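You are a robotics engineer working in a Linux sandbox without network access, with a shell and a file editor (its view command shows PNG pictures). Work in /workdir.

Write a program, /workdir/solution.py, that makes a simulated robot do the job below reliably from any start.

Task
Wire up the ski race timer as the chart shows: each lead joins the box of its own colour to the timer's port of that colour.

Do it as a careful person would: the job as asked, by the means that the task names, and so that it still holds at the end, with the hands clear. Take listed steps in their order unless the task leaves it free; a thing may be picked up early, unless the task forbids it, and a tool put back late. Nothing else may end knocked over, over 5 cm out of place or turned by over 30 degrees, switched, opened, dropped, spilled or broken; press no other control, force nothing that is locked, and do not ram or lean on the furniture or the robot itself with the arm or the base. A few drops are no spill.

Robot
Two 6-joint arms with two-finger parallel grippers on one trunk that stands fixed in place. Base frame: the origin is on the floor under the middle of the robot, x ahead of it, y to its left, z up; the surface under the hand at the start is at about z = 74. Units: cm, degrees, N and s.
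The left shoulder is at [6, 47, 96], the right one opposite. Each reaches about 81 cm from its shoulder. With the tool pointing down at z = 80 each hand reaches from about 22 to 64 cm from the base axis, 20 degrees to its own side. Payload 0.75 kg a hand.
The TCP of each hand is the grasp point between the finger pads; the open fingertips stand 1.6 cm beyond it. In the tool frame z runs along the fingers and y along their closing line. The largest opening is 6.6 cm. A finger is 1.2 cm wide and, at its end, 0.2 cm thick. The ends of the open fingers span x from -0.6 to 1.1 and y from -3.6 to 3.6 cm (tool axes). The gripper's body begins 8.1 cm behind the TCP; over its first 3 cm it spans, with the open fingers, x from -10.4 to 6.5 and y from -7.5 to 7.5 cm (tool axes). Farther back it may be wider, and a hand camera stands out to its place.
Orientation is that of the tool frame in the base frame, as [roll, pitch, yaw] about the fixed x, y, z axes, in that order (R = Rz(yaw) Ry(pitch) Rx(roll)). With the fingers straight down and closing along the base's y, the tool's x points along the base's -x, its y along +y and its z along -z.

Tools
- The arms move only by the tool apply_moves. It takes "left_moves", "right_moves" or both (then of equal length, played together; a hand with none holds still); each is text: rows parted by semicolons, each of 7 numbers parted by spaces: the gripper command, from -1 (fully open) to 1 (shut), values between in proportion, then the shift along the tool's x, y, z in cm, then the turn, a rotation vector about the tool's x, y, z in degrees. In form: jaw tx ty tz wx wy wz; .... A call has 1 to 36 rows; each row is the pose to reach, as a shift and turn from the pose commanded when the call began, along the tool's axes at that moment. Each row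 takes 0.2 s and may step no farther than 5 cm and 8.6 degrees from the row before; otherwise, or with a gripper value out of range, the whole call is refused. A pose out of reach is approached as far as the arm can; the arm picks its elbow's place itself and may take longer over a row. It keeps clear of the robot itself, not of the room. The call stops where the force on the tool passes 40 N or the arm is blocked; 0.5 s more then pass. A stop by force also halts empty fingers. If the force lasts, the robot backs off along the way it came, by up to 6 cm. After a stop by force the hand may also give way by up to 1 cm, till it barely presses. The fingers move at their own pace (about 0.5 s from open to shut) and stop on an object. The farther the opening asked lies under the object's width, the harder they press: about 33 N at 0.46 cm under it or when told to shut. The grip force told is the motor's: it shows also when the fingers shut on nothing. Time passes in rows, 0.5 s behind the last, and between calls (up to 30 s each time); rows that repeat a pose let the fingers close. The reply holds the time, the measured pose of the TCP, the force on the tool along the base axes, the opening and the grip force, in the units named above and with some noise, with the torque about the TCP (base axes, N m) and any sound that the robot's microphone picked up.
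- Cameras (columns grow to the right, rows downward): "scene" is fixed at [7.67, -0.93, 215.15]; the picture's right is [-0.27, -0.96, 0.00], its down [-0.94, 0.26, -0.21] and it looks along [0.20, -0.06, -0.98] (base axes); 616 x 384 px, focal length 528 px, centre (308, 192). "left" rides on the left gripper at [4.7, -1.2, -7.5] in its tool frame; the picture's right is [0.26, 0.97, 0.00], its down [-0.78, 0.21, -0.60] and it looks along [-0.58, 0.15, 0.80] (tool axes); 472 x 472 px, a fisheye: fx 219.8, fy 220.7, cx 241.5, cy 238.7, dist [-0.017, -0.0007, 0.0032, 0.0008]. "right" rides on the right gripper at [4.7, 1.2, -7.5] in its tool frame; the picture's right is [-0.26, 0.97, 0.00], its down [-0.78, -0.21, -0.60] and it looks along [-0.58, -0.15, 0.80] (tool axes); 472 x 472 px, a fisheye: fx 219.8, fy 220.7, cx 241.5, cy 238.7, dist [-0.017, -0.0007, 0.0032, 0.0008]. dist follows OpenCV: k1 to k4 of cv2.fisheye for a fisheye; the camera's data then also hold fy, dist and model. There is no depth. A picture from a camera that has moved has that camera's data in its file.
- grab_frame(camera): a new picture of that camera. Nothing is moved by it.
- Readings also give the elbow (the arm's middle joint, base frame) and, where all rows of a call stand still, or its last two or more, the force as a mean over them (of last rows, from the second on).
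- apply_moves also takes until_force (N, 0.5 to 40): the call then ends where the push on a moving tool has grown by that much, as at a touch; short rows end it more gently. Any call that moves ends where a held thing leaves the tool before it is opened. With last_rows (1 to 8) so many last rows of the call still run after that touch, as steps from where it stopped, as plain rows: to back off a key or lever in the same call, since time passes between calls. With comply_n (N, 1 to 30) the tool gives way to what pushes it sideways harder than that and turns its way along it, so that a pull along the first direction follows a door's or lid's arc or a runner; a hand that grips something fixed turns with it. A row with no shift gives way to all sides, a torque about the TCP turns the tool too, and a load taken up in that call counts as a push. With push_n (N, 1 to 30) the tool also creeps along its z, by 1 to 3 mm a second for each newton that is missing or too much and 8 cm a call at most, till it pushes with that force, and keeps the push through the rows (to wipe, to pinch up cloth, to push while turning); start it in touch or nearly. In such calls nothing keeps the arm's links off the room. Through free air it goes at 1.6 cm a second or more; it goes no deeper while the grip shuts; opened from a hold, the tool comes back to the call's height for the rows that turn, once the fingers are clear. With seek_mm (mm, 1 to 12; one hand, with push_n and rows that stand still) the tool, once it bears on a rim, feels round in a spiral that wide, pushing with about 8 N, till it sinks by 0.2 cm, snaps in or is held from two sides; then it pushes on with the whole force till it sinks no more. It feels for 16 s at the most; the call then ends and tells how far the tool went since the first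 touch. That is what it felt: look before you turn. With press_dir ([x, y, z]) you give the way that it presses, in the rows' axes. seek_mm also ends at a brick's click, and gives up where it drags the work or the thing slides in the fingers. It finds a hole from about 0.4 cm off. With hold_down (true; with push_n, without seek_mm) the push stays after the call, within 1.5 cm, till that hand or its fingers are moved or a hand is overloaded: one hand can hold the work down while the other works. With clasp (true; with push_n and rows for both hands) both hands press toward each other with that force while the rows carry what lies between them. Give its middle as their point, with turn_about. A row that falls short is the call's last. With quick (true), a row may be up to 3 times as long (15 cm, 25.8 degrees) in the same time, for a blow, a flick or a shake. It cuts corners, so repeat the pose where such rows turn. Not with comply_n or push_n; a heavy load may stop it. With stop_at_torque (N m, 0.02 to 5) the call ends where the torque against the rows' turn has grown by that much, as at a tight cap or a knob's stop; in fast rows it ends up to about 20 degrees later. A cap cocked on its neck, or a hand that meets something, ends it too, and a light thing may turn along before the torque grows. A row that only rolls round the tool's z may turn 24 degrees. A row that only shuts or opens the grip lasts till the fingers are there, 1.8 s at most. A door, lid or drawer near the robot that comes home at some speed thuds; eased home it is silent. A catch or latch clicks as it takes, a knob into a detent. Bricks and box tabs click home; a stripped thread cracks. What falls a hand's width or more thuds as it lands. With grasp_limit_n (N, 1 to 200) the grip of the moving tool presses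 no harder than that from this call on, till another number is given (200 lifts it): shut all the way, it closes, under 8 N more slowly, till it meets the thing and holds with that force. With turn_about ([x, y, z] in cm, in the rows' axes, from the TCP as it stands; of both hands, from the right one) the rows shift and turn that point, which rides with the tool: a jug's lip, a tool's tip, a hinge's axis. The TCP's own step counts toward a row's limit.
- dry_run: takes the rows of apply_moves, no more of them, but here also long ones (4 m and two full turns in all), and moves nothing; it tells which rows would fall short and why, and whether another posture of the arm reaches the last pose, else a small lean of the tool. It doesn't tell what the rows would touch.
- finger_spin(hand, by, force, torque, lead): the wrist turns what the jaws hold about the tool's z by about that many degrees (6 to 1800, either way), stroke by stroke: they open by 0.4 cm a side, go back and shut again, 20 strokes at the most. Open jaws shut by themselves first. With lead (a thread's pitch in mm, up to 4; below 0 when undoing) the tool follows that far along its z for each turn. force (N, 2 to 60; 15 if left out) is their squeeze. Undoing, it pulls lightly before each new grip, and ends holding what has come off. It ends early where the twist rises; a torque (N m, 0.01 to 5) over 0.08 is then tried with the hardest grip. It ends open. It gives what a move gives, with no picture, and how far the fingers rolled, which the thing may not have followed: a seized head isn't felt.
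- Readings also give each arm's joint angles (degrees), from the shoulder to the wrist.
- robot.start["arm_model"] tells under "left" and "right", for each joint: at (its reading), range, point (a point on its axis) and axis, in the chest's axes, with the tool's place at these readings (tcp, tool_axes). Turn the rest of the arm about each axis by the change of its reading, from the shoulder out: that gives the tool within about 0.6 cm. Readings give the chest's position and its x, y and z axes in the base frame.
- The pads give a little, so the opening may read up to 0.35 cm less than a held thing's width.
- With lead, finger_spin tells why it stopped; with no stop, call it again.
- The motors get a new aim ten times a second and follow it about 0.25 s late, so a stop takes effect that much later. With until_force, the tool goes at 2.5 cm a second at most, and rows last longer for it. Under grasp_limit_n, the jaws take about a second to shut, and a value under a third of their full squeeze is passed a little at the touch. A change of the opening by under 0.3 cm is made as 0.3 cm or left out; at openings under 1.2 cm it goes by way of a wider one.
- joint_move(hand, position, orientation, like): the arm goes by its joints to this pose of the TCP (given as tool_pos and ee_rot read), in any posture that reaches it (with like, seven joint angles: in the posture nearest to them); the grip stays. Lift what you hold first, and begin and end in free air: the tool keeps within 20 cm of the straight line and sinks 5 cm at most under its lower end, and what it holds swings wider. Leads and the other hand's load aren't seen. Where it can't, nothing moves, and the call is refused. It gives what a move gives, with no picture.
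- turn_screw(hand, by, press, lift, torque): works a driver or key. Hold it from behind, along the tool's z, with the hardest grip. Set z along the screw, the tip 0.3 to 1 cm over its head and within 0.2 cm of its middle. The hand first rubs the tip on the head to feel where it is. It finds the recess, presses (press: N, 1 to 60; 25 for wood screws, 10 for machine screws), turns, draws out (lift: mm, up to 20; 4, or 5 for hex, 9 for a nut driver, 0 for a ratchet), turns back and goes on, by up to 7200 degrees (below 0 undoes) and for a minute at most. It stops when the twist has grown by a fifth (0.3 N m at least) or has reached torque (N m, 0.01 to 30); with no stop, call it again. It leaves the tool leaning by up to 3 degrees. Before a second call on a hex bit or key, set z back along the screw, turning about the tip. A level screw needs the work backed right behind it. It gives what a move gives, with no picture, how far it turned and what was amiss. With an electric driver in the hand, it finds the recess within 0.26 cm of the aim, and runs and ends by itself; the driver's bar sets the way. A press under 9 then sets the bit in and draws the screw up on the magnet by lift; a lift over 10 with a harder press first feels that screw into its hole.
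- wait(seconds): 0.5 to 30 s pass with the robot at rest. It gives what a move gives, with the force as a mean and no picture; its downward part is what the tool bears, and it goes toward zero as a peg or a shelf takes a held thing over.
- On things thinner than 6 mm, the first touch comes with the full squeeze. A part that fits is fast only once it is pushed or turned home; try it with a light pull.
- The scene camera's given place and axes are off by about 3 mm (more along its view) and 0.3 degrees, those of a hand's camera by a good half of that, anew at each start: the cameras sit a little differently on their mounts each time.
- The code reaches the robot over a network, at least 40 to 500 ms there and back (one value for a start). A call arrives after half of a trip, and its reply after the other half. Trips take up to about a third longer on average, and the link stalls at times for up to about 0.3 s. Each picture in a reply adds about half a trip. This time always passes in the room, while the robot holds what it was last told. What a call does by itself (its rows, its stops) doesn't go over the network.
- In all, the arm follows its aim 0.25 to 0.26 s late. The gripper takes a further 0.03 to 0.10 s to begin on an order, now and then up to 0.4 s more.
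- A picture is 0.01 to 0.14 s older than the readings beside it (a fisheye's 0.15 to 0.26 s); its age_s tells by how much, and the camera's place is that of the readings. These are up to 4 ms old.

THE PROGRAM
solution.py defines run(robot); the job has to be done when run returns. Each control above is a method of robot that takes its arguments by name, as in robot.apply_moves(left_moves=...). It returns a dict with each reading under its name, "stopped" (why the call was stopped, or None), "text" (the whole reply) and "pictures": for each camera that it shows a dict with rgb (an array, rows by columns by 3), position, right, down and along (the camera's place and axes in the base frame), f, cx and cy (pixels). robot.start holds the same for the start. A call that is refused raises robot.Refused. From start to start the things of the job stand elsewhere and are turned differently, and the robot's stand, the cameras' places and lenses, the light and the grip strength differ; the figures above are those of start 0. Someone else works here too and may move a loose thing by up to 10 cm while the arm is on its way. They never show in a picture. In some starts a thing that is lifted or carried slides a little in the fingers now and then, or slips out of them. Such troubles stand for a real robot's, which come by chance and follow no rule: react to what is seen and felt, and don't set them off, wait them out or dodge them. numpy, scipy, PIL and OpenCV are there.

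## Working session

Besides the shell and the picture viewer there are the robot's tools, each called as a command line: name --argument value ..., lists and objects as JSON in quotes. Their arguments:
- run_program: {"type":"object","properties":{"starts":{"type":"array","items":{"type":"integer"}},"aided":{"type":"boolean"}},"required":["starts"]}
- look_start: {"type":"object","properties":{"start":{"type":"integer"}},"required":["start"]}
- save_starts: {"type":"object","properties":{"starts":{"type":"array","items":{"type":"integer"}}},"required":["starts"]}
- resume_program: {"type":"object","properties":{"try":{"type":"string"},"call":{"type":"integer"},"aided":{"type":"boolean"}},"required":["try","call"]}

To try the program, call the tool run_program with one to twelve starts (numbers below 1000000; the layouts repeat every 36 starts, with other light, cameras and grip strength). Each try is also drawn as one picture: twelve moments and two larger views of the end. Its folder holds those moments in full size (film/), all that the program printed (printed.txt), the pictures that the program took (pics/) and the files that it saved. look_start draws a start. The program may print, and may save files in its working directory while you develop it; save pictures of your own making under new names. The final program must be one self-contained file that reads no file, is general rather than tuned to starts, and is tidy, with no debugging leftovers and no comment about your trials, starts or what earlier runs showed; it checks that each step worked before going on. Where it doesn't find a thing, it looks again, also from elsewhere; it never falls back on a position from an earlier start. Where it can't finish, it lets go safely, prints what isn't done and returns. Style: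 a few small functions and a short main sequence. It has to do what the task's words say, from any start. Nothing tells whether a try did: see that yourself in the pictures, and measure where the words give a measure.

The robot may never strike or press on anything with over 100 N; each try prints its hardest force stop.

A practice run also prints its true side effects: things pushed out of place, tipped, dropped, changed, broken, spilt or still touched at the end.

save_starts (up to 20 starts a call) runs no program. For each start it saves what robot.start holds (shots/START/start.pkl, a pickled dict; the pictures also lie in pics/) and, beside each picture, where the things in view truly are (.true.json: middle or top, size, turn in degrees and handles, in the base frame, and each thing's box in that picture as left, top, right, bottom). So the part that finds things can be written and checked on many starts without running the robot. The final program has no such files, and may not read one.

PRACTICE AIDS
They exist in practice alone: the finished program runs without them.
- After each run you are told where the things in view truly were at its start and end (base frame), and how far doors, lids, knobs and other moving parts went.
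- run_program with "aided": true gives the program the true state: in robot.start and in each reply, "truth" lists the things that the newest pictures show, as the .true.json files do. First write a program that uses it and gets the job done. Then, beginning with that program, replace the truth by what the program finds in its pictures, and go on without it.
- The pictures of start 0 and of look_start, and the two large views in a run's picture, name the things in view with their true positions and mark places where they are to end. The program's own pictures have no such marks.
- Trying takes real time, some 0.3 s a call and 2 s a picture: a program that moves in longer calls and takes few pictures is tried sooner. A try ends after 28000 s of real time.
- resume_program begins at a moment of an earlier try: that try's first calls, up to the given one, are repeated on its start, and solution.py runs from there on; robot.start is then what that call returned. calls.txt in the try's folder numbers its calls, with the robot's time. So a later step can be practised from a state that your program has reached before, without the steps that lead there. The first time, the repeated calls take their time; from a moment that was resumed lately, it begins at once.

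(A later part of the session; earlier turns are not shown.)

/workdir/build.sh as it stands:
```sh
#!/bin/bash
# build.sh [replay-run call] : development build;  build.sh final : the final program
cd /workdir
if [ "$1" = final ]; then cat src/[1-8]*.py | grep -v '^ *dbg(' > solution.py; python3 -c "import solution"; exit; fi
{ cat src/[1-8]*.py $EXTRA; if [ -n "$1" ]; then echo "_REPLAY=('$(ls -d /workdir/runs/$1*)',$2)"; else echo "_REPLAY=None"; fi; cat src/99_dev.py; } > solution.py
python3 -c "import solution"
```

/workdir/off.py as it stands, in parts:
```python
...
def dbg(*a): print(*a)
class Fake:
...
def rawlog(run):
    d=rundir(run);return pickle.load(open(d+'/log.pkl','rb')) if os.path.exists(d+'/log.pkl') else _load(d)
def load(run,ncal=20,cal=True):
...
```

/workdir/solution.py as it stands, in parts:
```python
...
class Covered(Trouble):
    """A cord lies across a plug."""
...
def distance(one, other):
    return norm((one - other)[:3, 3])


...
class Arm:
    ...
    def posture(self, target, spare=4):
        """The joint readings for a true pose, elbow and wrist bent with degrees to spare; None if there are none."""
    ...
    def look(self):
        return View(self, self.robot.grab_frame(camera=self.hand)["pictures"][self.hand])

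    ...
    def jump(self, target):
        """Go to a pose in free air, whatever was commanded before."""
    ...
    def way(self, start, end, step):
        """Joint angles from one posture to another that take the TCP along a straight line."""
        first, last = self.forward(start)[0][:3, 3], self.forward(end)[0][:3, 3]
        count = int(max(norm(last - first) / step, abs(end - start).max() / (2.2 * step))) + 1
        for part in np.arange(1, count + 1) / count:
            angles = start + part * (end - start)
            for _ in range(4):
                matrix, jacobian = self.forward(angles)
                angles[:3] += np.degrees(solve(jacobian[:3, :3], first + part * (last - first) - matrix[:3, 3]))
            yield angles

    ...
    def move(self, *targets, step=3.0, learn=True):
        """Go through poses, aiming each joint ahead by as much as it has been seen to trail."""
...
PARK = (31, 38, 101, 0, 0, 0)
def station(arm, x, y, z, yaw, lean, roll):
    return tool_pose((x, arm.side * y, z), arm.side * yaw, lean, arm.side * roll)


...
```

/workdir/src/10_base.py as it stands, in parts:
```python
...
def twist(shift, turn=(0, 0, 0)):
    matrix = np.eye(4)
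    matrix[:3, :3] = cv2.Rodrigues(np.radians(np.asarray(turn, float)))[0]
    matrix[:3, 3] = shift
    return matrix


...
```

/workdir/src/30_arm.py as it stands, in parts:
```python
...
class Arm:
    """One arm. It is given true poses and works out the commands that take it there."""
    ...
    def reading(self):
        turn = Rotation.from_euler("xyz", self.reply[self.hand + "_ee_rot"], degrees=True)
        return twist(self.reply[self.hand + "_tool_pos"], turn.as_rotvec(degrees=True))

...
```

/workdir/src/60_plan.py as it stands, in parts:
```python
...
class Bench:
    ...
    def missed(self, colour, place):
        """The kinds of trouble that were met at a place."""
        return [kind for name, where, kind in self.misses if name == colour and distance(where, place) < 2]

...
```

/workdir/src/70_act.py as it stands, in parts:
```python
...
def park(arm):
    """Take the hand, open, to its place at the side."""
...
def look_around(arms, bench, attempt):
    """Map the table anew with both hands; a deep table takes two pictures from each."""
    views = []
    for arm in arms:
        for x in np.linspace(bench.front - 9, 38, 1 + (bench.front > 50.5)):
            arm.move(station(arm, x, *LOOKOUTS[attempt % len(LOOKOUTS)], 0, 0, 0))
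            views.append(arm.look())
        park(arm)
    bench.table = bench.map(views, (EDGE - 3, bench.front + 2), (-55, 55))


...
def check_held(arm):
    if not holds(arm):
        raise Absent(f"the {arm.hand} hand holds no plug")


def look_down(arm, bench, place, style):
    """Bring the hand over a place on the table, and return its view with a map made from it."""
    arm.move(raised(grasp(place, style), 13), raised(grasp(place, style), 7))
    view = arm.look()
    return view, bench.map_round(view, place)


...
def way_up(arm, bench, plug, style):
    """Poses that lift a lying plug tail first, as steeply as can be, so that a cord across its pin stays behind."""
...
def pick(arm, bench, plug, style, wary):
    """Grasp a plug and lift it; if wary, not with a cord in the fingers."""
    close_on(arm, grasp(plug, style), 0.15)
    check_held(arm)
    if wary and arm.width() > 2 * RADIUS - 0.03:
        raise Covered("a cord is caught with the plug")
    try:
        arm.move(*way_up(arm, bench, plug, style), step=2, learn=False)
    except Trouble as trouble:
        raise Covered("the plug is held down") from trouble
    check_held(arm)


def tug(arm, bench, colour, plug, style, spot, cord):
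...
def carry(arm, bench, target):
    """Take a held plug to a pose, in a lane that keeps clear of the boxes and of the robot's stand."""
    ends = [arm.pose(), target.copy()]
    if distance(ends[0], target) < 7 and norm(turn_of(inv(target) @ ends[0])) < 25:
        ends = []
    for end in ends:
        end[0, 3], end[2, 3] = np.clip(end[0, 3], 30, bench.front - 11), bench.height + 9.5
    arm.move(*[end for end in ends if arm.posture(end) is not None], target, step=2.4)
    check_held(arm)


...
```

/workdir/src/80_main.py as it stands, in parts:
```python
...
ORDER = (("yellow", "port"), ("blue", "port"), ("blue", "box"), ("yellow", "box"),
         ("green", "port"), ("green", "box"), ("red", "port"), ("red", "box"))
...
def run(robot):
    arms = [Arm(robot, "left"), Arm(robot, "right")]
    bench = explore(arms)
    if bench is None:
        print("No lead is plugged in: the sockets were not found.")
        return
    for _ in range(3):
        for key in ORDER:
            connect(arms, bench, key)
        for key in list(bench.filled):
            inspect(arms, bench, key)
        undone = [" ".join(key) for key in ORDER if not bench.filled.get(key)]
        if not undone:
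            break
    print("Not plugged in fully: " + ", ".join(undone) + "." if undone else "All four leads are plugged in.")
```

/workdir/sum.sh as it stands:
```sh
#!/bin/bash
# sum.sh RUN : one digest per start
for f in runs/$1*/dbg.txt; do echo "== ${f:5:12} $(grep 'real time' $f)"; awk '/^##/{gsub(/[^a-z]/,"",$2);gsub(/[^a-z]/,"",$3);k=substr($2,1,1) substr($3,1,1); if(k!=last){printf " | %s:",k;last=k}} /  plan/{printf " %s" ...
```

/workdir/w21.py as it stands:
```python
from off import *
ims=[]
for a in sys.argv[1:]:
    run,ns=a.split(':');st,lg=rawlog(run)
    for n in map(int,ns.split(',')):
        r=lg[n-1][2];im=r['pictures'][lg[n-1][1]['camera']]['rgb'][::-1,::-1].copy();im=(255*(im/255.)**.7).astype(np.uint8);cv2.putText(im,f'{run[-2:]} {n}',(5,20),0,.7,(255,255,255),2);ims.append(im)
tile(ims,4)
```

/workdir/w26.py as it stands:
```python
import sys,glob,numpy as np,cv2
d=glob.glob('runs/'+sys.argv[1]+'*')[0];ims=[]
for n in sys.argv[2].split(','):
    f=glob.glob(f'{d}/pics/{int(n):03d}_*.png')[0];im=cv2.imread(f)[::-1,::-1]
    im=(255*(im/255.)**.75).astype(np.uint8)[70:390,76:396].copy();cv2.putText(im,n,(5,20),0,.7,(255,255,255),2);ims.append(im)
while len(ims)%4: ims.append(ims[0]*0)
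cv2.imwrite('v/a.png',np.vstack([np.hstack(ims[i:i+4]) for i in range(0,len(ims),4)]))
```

View /workdir/v/a.png

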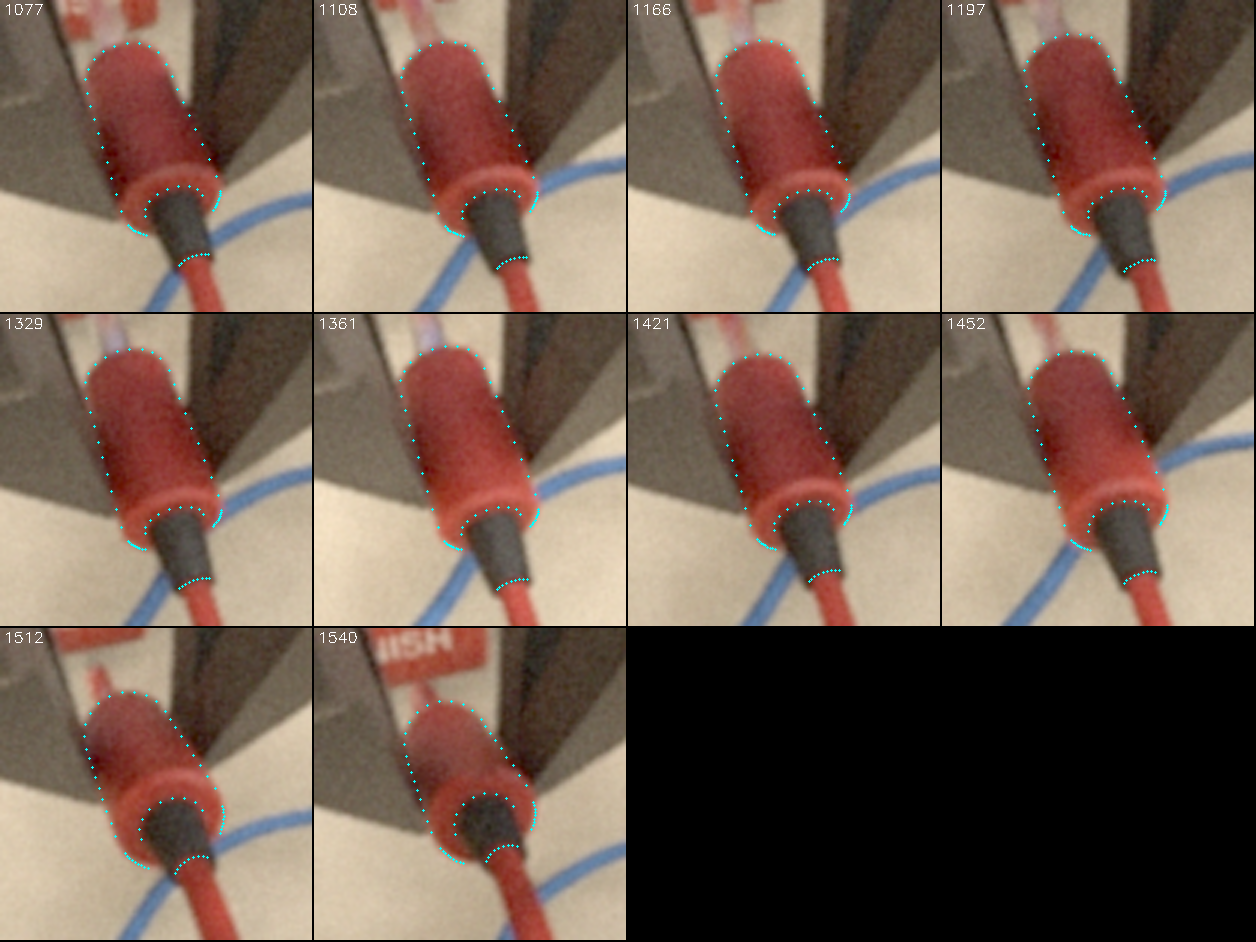

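```bash
cd /workdir; python3 - <<'E'
import glob,json,os,numpy as np
d='runs/034_start49';rows=[]
for f in glob.glob(d+'/pics/*_right.json'):
    j=json.load(open(f));rows.append((int(os.path.basename(f).split('_')[0]),np.round(j['position'],1).tolist()))
print(' '.join(f'{n}:{p}'.replace(' ','') for n,p in sorted(rows) if p[2]>100 and p[0]>46 and n>60))
E
grep -n joint_move runs/034_start49/calls.txt | cut -d: -f2 | cut -d' ' -f1 | tr '\n' ' '; echo; sed -n '1490,1515p' runs/034_start49/calls.txt | tr '\n' ';'
cat > w28.py <<'E'
from off import *
# height of the hand at the measuring pose against its aim, in the logged runs
for d in sorted(glob.glob('runs/033_start*')):
    L=open(d+'/dbg.txt').read().split('\n');out=[]
    import re
    for l in L:
        if l.startswith('   trail'):
            x=[float(v) for v in re.findall(r'-?\d+\.?\d*',l)][1:];out.append(f'{x[1]:.1f}/{x[7]:.1f}')
    print(d[-2:],' '.join(out))
E
python3 w28.py
```

```text
1 2 117 161 357 404 478 586 613 642 670 782 852 893 1184 1420 1498 
1490 2740.6 s apply_moves;1491 2741.8 s apply_moves;1492 2742.7 s apply_moves;1493 2744.5 s apply_moves;1494 2745.9 s apply_moves;1495 2747.3 s apply_moves;1496 2747.3 s grab_frame;1497 2749.0 s apply_moves;1498 2750.6 s joint_move;1499 2754.5 s apply_moves;1500 2754.5 s grab_frame;1501 2756.2 s apply_moves;1502 2759.4 s apply_moves;1503 2763.5 s apply_moves;1504 2763.5 s grab_frame;1505 2765.2 s apply_moves;1506 2768.8 s apply_moves;1507 2771.6 s apply_moves;1508 2771.7 s grab_frame;1509 2773.3 s apply_moves;1510 2775.7 s apply_moves;1511 2778.8 s apply_moves;1512 2778.8 s grab_frame;1513 2780.5 s apply_moves;1514 2782.9 s apply_moves;1515 2786.1 s apply_moves;30 -1.6/-0.2 -1.3/-0.6 -1.4/0.1 -1.6/-0.1 -1.6/-0.1 -1.6/0.0 -1.4/-0.2 -2.5/-1.2
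31 -1.7/-0.4 -1.6/-0.4 -1.5/-0.2 -2.1/-0.7 -2.0/-0.8 -2.1/-0.7 -2.1/-0.6 -1.6/-0.4 -2.2/-0.9
32 -1.5/-0.6 -1.5/-0.3 -1.8/-0.0 -1.5/-0.2 -1.6/-0.4 -1.7/0.1 -1.3/-0.1 -1.4/-0.3
33 -1.6/-0.4 -1.8/-0.2 -2.0/-0.1 -2.2/-0.9 -1.8/-0.3 -2.0/-0.8 -1.8/-0.9 -1.7/-0.2
34 -1.6/-0.5 -1.7/-0.5 -1.3/-0.3 -1.5/-0.0 -2.5/-0.2 -1.8/-0.1 -1.6/-0.3 -1.9/-0.8 -1.7/-0.3
35 -1.6/-0.4 -1.8/-1.1 -1.3/0.1 -2.0/-0.9 -1.3/-0.3 -2.9/-1.3 -3.0/-1.7 -2.7/-0.8 -3.0/-1.0
36 -1.4/-0.3 -1.5/-0.3 -1.5/0.1 -1.3/-0.3 -1.3/-0.3 -1.5/-0.2 -1.4/-0.5 -1.3/-0.2
37 -1.4/-0.3 -1.6/-0.3 -1.5/-0.2 -1.8/0.1 -2.3/-0.7 -1.8/-0.0 -1.6/-0.1 -1.6/-0.1
38 -1.4/-0.8 -2.0/-1.3 -1.7/-0.2 -2.1/-0.8 -1.3/-0.4 -2.5/-0.9 -2.4/-1.4 -1.9/-0.1
39 -1.9/-0.4 -1.7/-0.6 -1.6/-0.3 -1.7/-0.2 -1.4/-0.6 -1.8/-0.3 -1.6/-0.5 -1.5/-0.1
40 -1.4/-0.4 -1.5/-0.4 -1.4/-0.3 -1.9/-0.3 -1.4/-0.4 -1.5/-0.7 -2.3/-0.9 -1.8/-0.1
41 -1.7/-0.4 -2.6/-1.2 -2.4/-0.7 -1.9/-0.2 -1.6/-0.3 -2.0/-0.5 -2.0/-0.8 -1.4/-0.2
```

```bash
cd /workdir; cat > w29.py <<'E'
from off import *
import re
for run in sys.argv[1:]:
    st,lg=rawlog(run);rob=Fake(st);print('==',run)
    for hand in ('left','right'):
        a=Arm(rob,hand);cmd=None;out=[]
        for n,(nm,kw,r) in enumerate(lg):
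            if not isinstance(r,dict): out.append(f'REF{n+1}');continue
            if nm=='grab_frame': continue
            a.reply=r
            if nm=='joint_move' and kw['hand']==hand:
                cmd=twist(kw['position'],Rotation.from_euler('xyz',kw['orientation'],degrees=True).as_rotvec(degrees=True));out.append(f'J{n+1}')
            elif hand+'_moves' in kw and cmd is not None:
                row=[float(x) for x in kw[hand+'_moves'].split(';')[-1].split()];cmd=cmd@twist(row[1:4],row[4:])
                if r['stopped'] or 'out of reach' in r['text']: out.append(f'S{n+1}');cmd=None;continue
            else: continue
            p=a.reading()[:3,3]
            if abs(p[1])>35 and p[2]>98 and p[0]<33 and n>50: out.append(f'{(cmd[2,3]-p[2]):.1f}')
        print(hand,' '.join(out))
E
python3 w29.py 033_start38 033_start35 033_start41
```

```text
== 033_start38
left J1 0.7 0.6 0.8 0.7 0.8 0.9 0.9 1.1 0.9 1.1 1.2 0.9 1.0 0.7 0.9 0.9 1.1 1.3 1.1 1.7 1.0 1.3 1.2 1.1 1.4 1.4 1.7 1.2 1.6 1.1
right J2 S79 J87 0.6 0.7 S97 J99 0.6 0.7 0.7 0.7 0.5 0.8 0.4 S238 J245 1.1 0.5 1.0 0.7 0.6 0.8 0.5 0.5 0.7 0.5 S402 J414 0.6 0.5 0.4 0.6 0.6 0.7 0.8 1.2 0.4 1.0 0.8
== 033_start35
left J1 0.7 0.9 0.7 0.7 0.6 0.6 0.8 0.8 0.8 0.7 0.7 0.8 0.7 0.8 0.7 0.7 0.8 1.3 0.6 1.0 0.8 0.9 1.0 1.0 0.8 1.5 0.9 S676 J688 0.6 0.4 S705 J708 0.6 0.5 0.4 0.7 1.0 S815 J826 0.6 1.1 0.5
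right J2 S60 J63 0.6 0.7 0.6 0.6 0.7 0.6 0.7 0.6 0.7 0.6 0.6 0.6 S170 J173 0.7 0.6 0.7 0.5 0.7 0.6 0.7 0.6 0.4 1.2 0.5 1.2 0.7 0.8 S430 J434 0.7 0.6 0.6 0.6 S486 J526 0.6 0.7 1.2 0.6 0.7 0.6 0.8 0.7 0.6 0.7 0.9 1.0 1.5 1.0 1.0 1.5 1.6
== 033_start41
left J1 0.7 0.7 0.6 0.7 S144 J146 0.7 0.7 0.6 0.6 0.7 0.8 0.7 0.7 0.9 0.8 1.4 0.7 1.0 1.4 0.7 1.3 0.8 0.8 0.9 0.8 1.0 0.9 1.3 1.0 1.3 0.9
right J2 0.6 0.8 0.6 0.6 0.5 0.6 0.8 0.8 0.7 0.8 0.8 0.5 S288 J312 1.0 0.5 0.5 0.7 0.6 S406 J414 0.6 0.7 0.6 0.6 0.6 0.7 0.8 0.6 1.1 1.0
```

```bash
cd /workdir; python3 w26.py 034_start49 649,677,706,735,750,772,787,865,922,936,964,987
```

```text
(no output)
```

View /workdir/v/a.png

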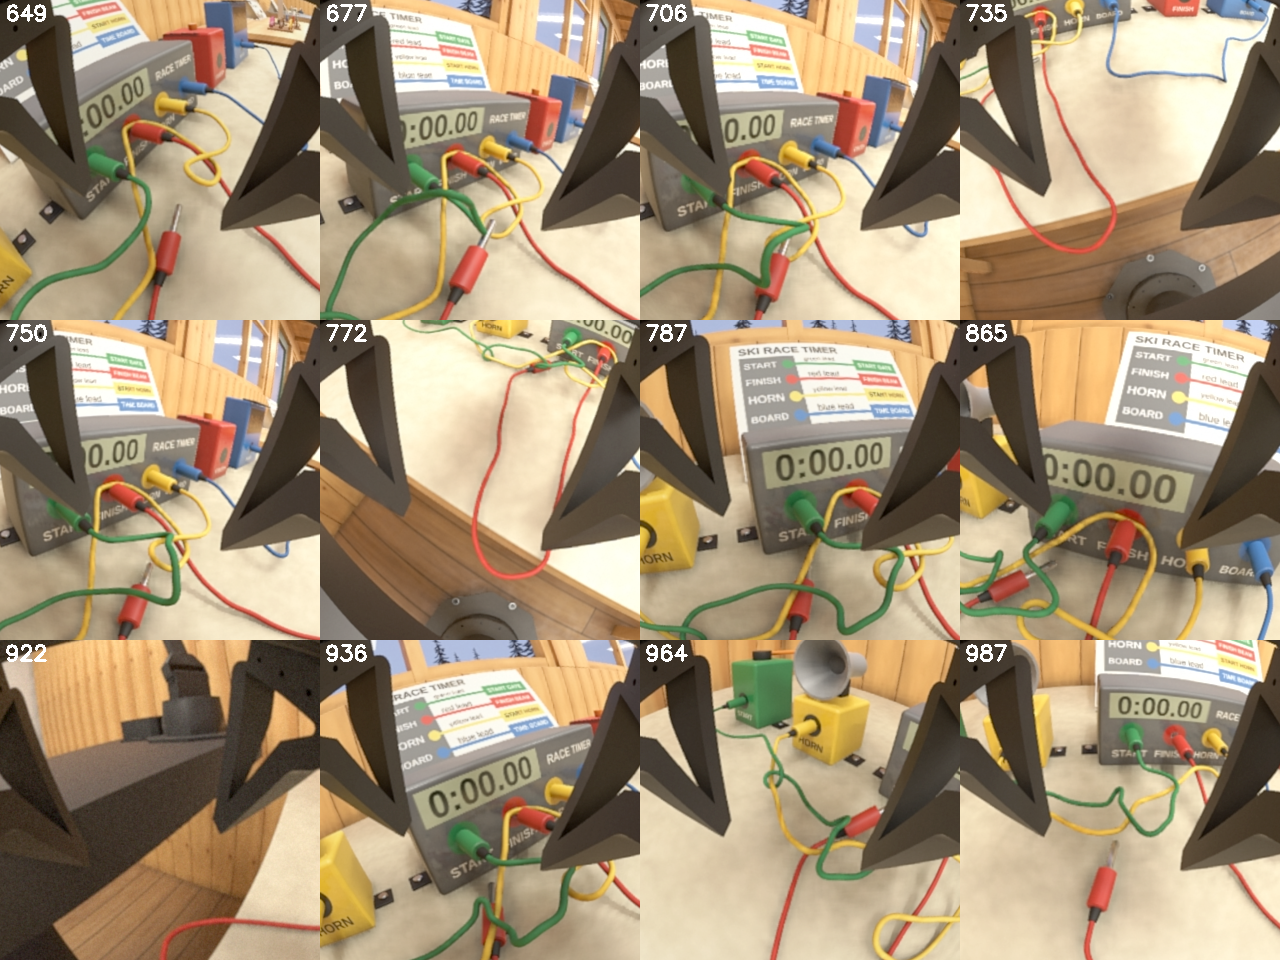

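```bash
cd /workdir; cat > w30.py <<'E'
from off import *
for d in sorted(glob.glob('runs/033_start*')):
    run=os.path.basename(d);st,lg=rawlog(run);L=open(d+'/dbg.txt').read().split('\n')
    for i,l in enumerate(L):
        if 'stopped' in l and l.startswith('  call'):
            n=int(l.split()[1]);nm,kw,r=lg[n-1];hand='left' if 'left_moves' in kw else 'right'
            prev=[x for x in L[:i] if 'stopped' not in x][-1].split()[0:2]
            if prev[0] in('push','sweep','touch','pull'): continue
            rows=len(kw[hand+'_moves'].split(';'))
            print(run[-2:],n,hand[0],prev,r['stopped'].split(')')[0][15:18],'/',rows,'left' if 'left the tool' in r['stopped'] else 'F',np.round(r[hand+'_tool_pos']),np.round(r[hand+'_contact_force']),r[hand+'_width'])
E
python3 w30.py; python3 w21.py 033_start33:549,578,605,633
```

```text
30 493 l ['tail', 'first'] 11  / 22 left [37.  0. 78.] [ 3. -6. -0.] 0.0
31 248 r ['tail', 'first'] 18  / 18 F [46. -1. 83.] [  4.   4. -10.] 0.16
33 560 r ['tail', 'first'] 11  / 15 F [ 42. -16.  84.] [ 5.  6. -8.] 1.34
33 587 r ['tail', 'first'] 8 ( / 14 F [ 42. -14.  83.] [ 5.  5. -8.] 1.4
33 615 r ['tail', 'first'] 9 ( / 14 F [ 42. -16.  84.] [ 3.  4. -6.] 1.34
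33 644 r ['tail', 'first'] 8 ( / 14 F [ 42. -14.  83.] [ 5.  4. -6.] 1.34
33 698 r ['width', '1.18'] 6 ( / 10 F [ 42. -11.  82.] [ 5. -2. -6.] 1.15
34 246 l ['tail', 'first'] 9 ( / 25 left [31. 12. 78.] [-1.  3. -1.] 0.0
34 681 l ['width', '1.36'] 15  / 17 F [37.  3. 84.] [ 1. -6. -1.] 1.36
35 60 r ['tail', 'first'] 25  / 26 left [ 26. -11.  84.] [ 1.  3. -0.] 0.0
35 170 r ['tail', 'first'] 25  / 33 left [30. -6. 79.] [4. 6. 1.] 0.0
35 430 r ['down', '[-0.04'] 2 ( / 2 left [ 40. -11.  76.] [1. 0. 3.] 2.5
35 500 r ['seated', '495'] 1 ( / 3 F [47.  7. 81.] [3. 4. 4.] 1.73
35 705 l ['width', '1.33'] 16  / 16 left [31. -2. 80.] [-1.  2.  0.] 0.0
38 97 r ['close', 'look'] 3 ( / 3 F [ 48. -13.  84.] [-4. -6.  5.] 2.51
40 370 r ['near', '-3.5'] 3 ( / 3 F [44.  2. 79.] [ 1. -2.  1.] 1.35
41 144 l ['tail', 'first'] 22  / 28 left [31.  1. 79.] [-0.  1. -0.] 0.0
```

View /workdir/v/a.png

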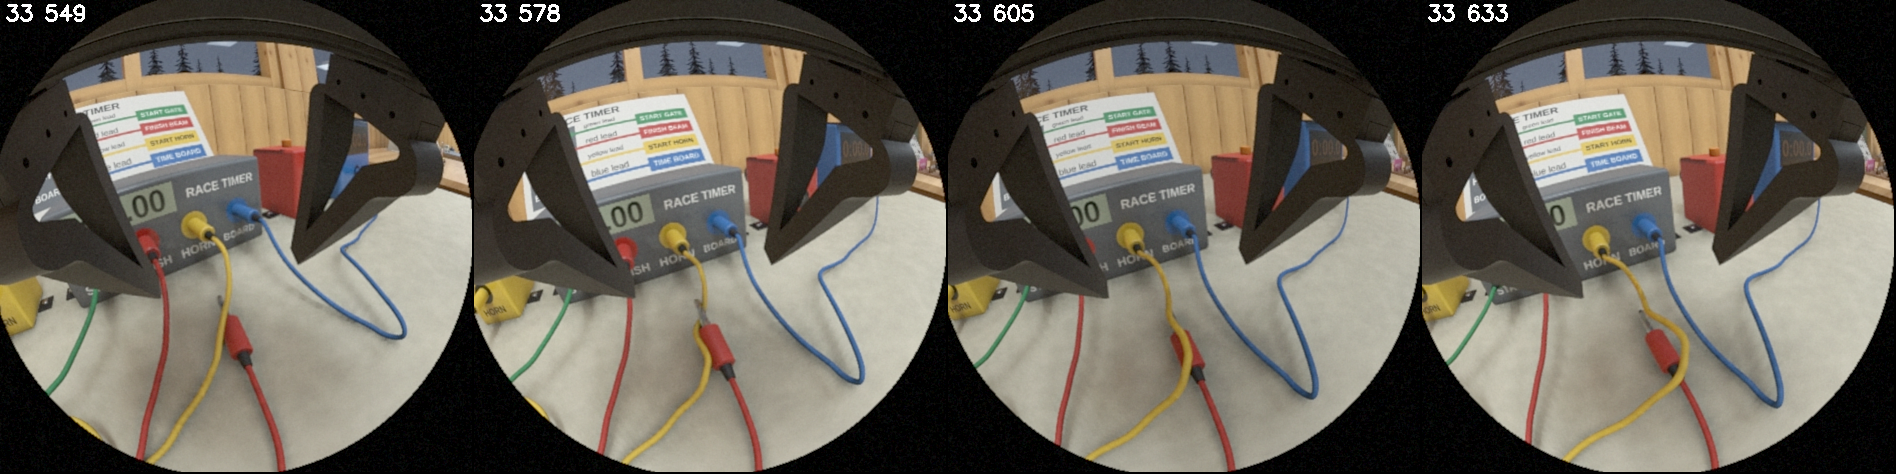

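```bash
cd /workdir; mkdir -p old/src10 && cp src/*.py old/src10/; python3 - <<'E'
def sub(f,a,b):
    s=open('src/'+f).read(); assert s.count(a)==1,(f,a,s.count(a)); open('src/'+f,'w').write(s.replace(a,b))
sub('70_act.py','''            views.append(arm.look())
        park(arm)
''','''            views.append(arm.look())
        arm.jump(station(arm, *PARK))            # so that the errors of relative moves do not add up
''')
sub('70_act.py','''    arm.move(*[end for end in ends if arm.posture(end) is not None], target, step=2.4)
    check_held(arm)
''','''    haul(arm, *[end for end in ends if arm.posture(end) is not None], target, step=2.4)
''')
sub('70_act.py','''    try:
        arm.move(*way_up(arm, bench, plug, style), step=2, learn=False)
    except Trouble as trouble:
        raise Covered("the plug is held down") from trouble
    check_held(arm)
''','''    haul(arm, *way_up(arm, bench, plug, style), step=2, learn=False)
''')
sub('70_act.py','''def look_down(arm''','''def haul(arm, *targets, **options):
    """Move with a plug in the hand; a move that is stopped is put down to a cord."""
    try:
        arm.move(*targets, **options)
    except Trouble as trouble:
        raise Covered("the plug is held back or has slipped") from trouble
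    check_held(arm)


def look_down(arm''')
sub('60_plan.py','name == colour and distance(where, place) < 2]','name == colour and distance(where, place) < 3]')
sub('80_main.py','''    for _ in range(3):
        for key in ORDER:''','''    for _ in range(4):
        for key in ORDER:''')
E
sed -i 's/(m~\/held down\/)/(m~\/held (down|back)\/)/' sum.sh; ./build.sh final; python3 lint.py solution.py; awk 'length>120' solution.py; diff old/final1.py solution.py; ./build.sh
```

```text
long calibrate 23
long steps 23
unused def run
583c583
<         return [kind for name, where, kind in self.misses if name == colour and distance(where, place) < 2]
---
>         return [kind for name, where, kind in self.misses if name == colour and distance(where, place) < 3]
814c814
<         park(arm)
---
>         arm.jump(station(arm, *PARK))            # so that the errors of relative moves do not add up
826a827,835
> def haul(arm, *targets, **options):
>     """Move with a plug in the hand; a move that is stopped is put down to a cord."""
>     try:
>         arm.move(*targets, **options)
>     except Trouble as trouble:
>         raise Covered("the plug is held back or has slipped") from trouble
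>     check_held(arm)
> 
> 
883,887c892
<     try:
<         arm.move(*way_up(arm, bench, plug, style), step=2, learn=False)
<     except Trouble as trouble:
<         raise Covered("the plug is held down") from trouble
<     check_held(arm)
---
>     haul(arm, *way_up(arm, bench, plug, style), step=2, learn=False)
914,915c919
<     arm.move(*[end for end in ends if arm.posture(end) is not None], target, step=2.4)
<     check_held(arm)
---
>     haul(arm, *[end for end in ends if arm.posture(end) is not None], target, step=2.4)
1153c1157
<     for _ in range(3):
---
>     for _ in range(4):
```

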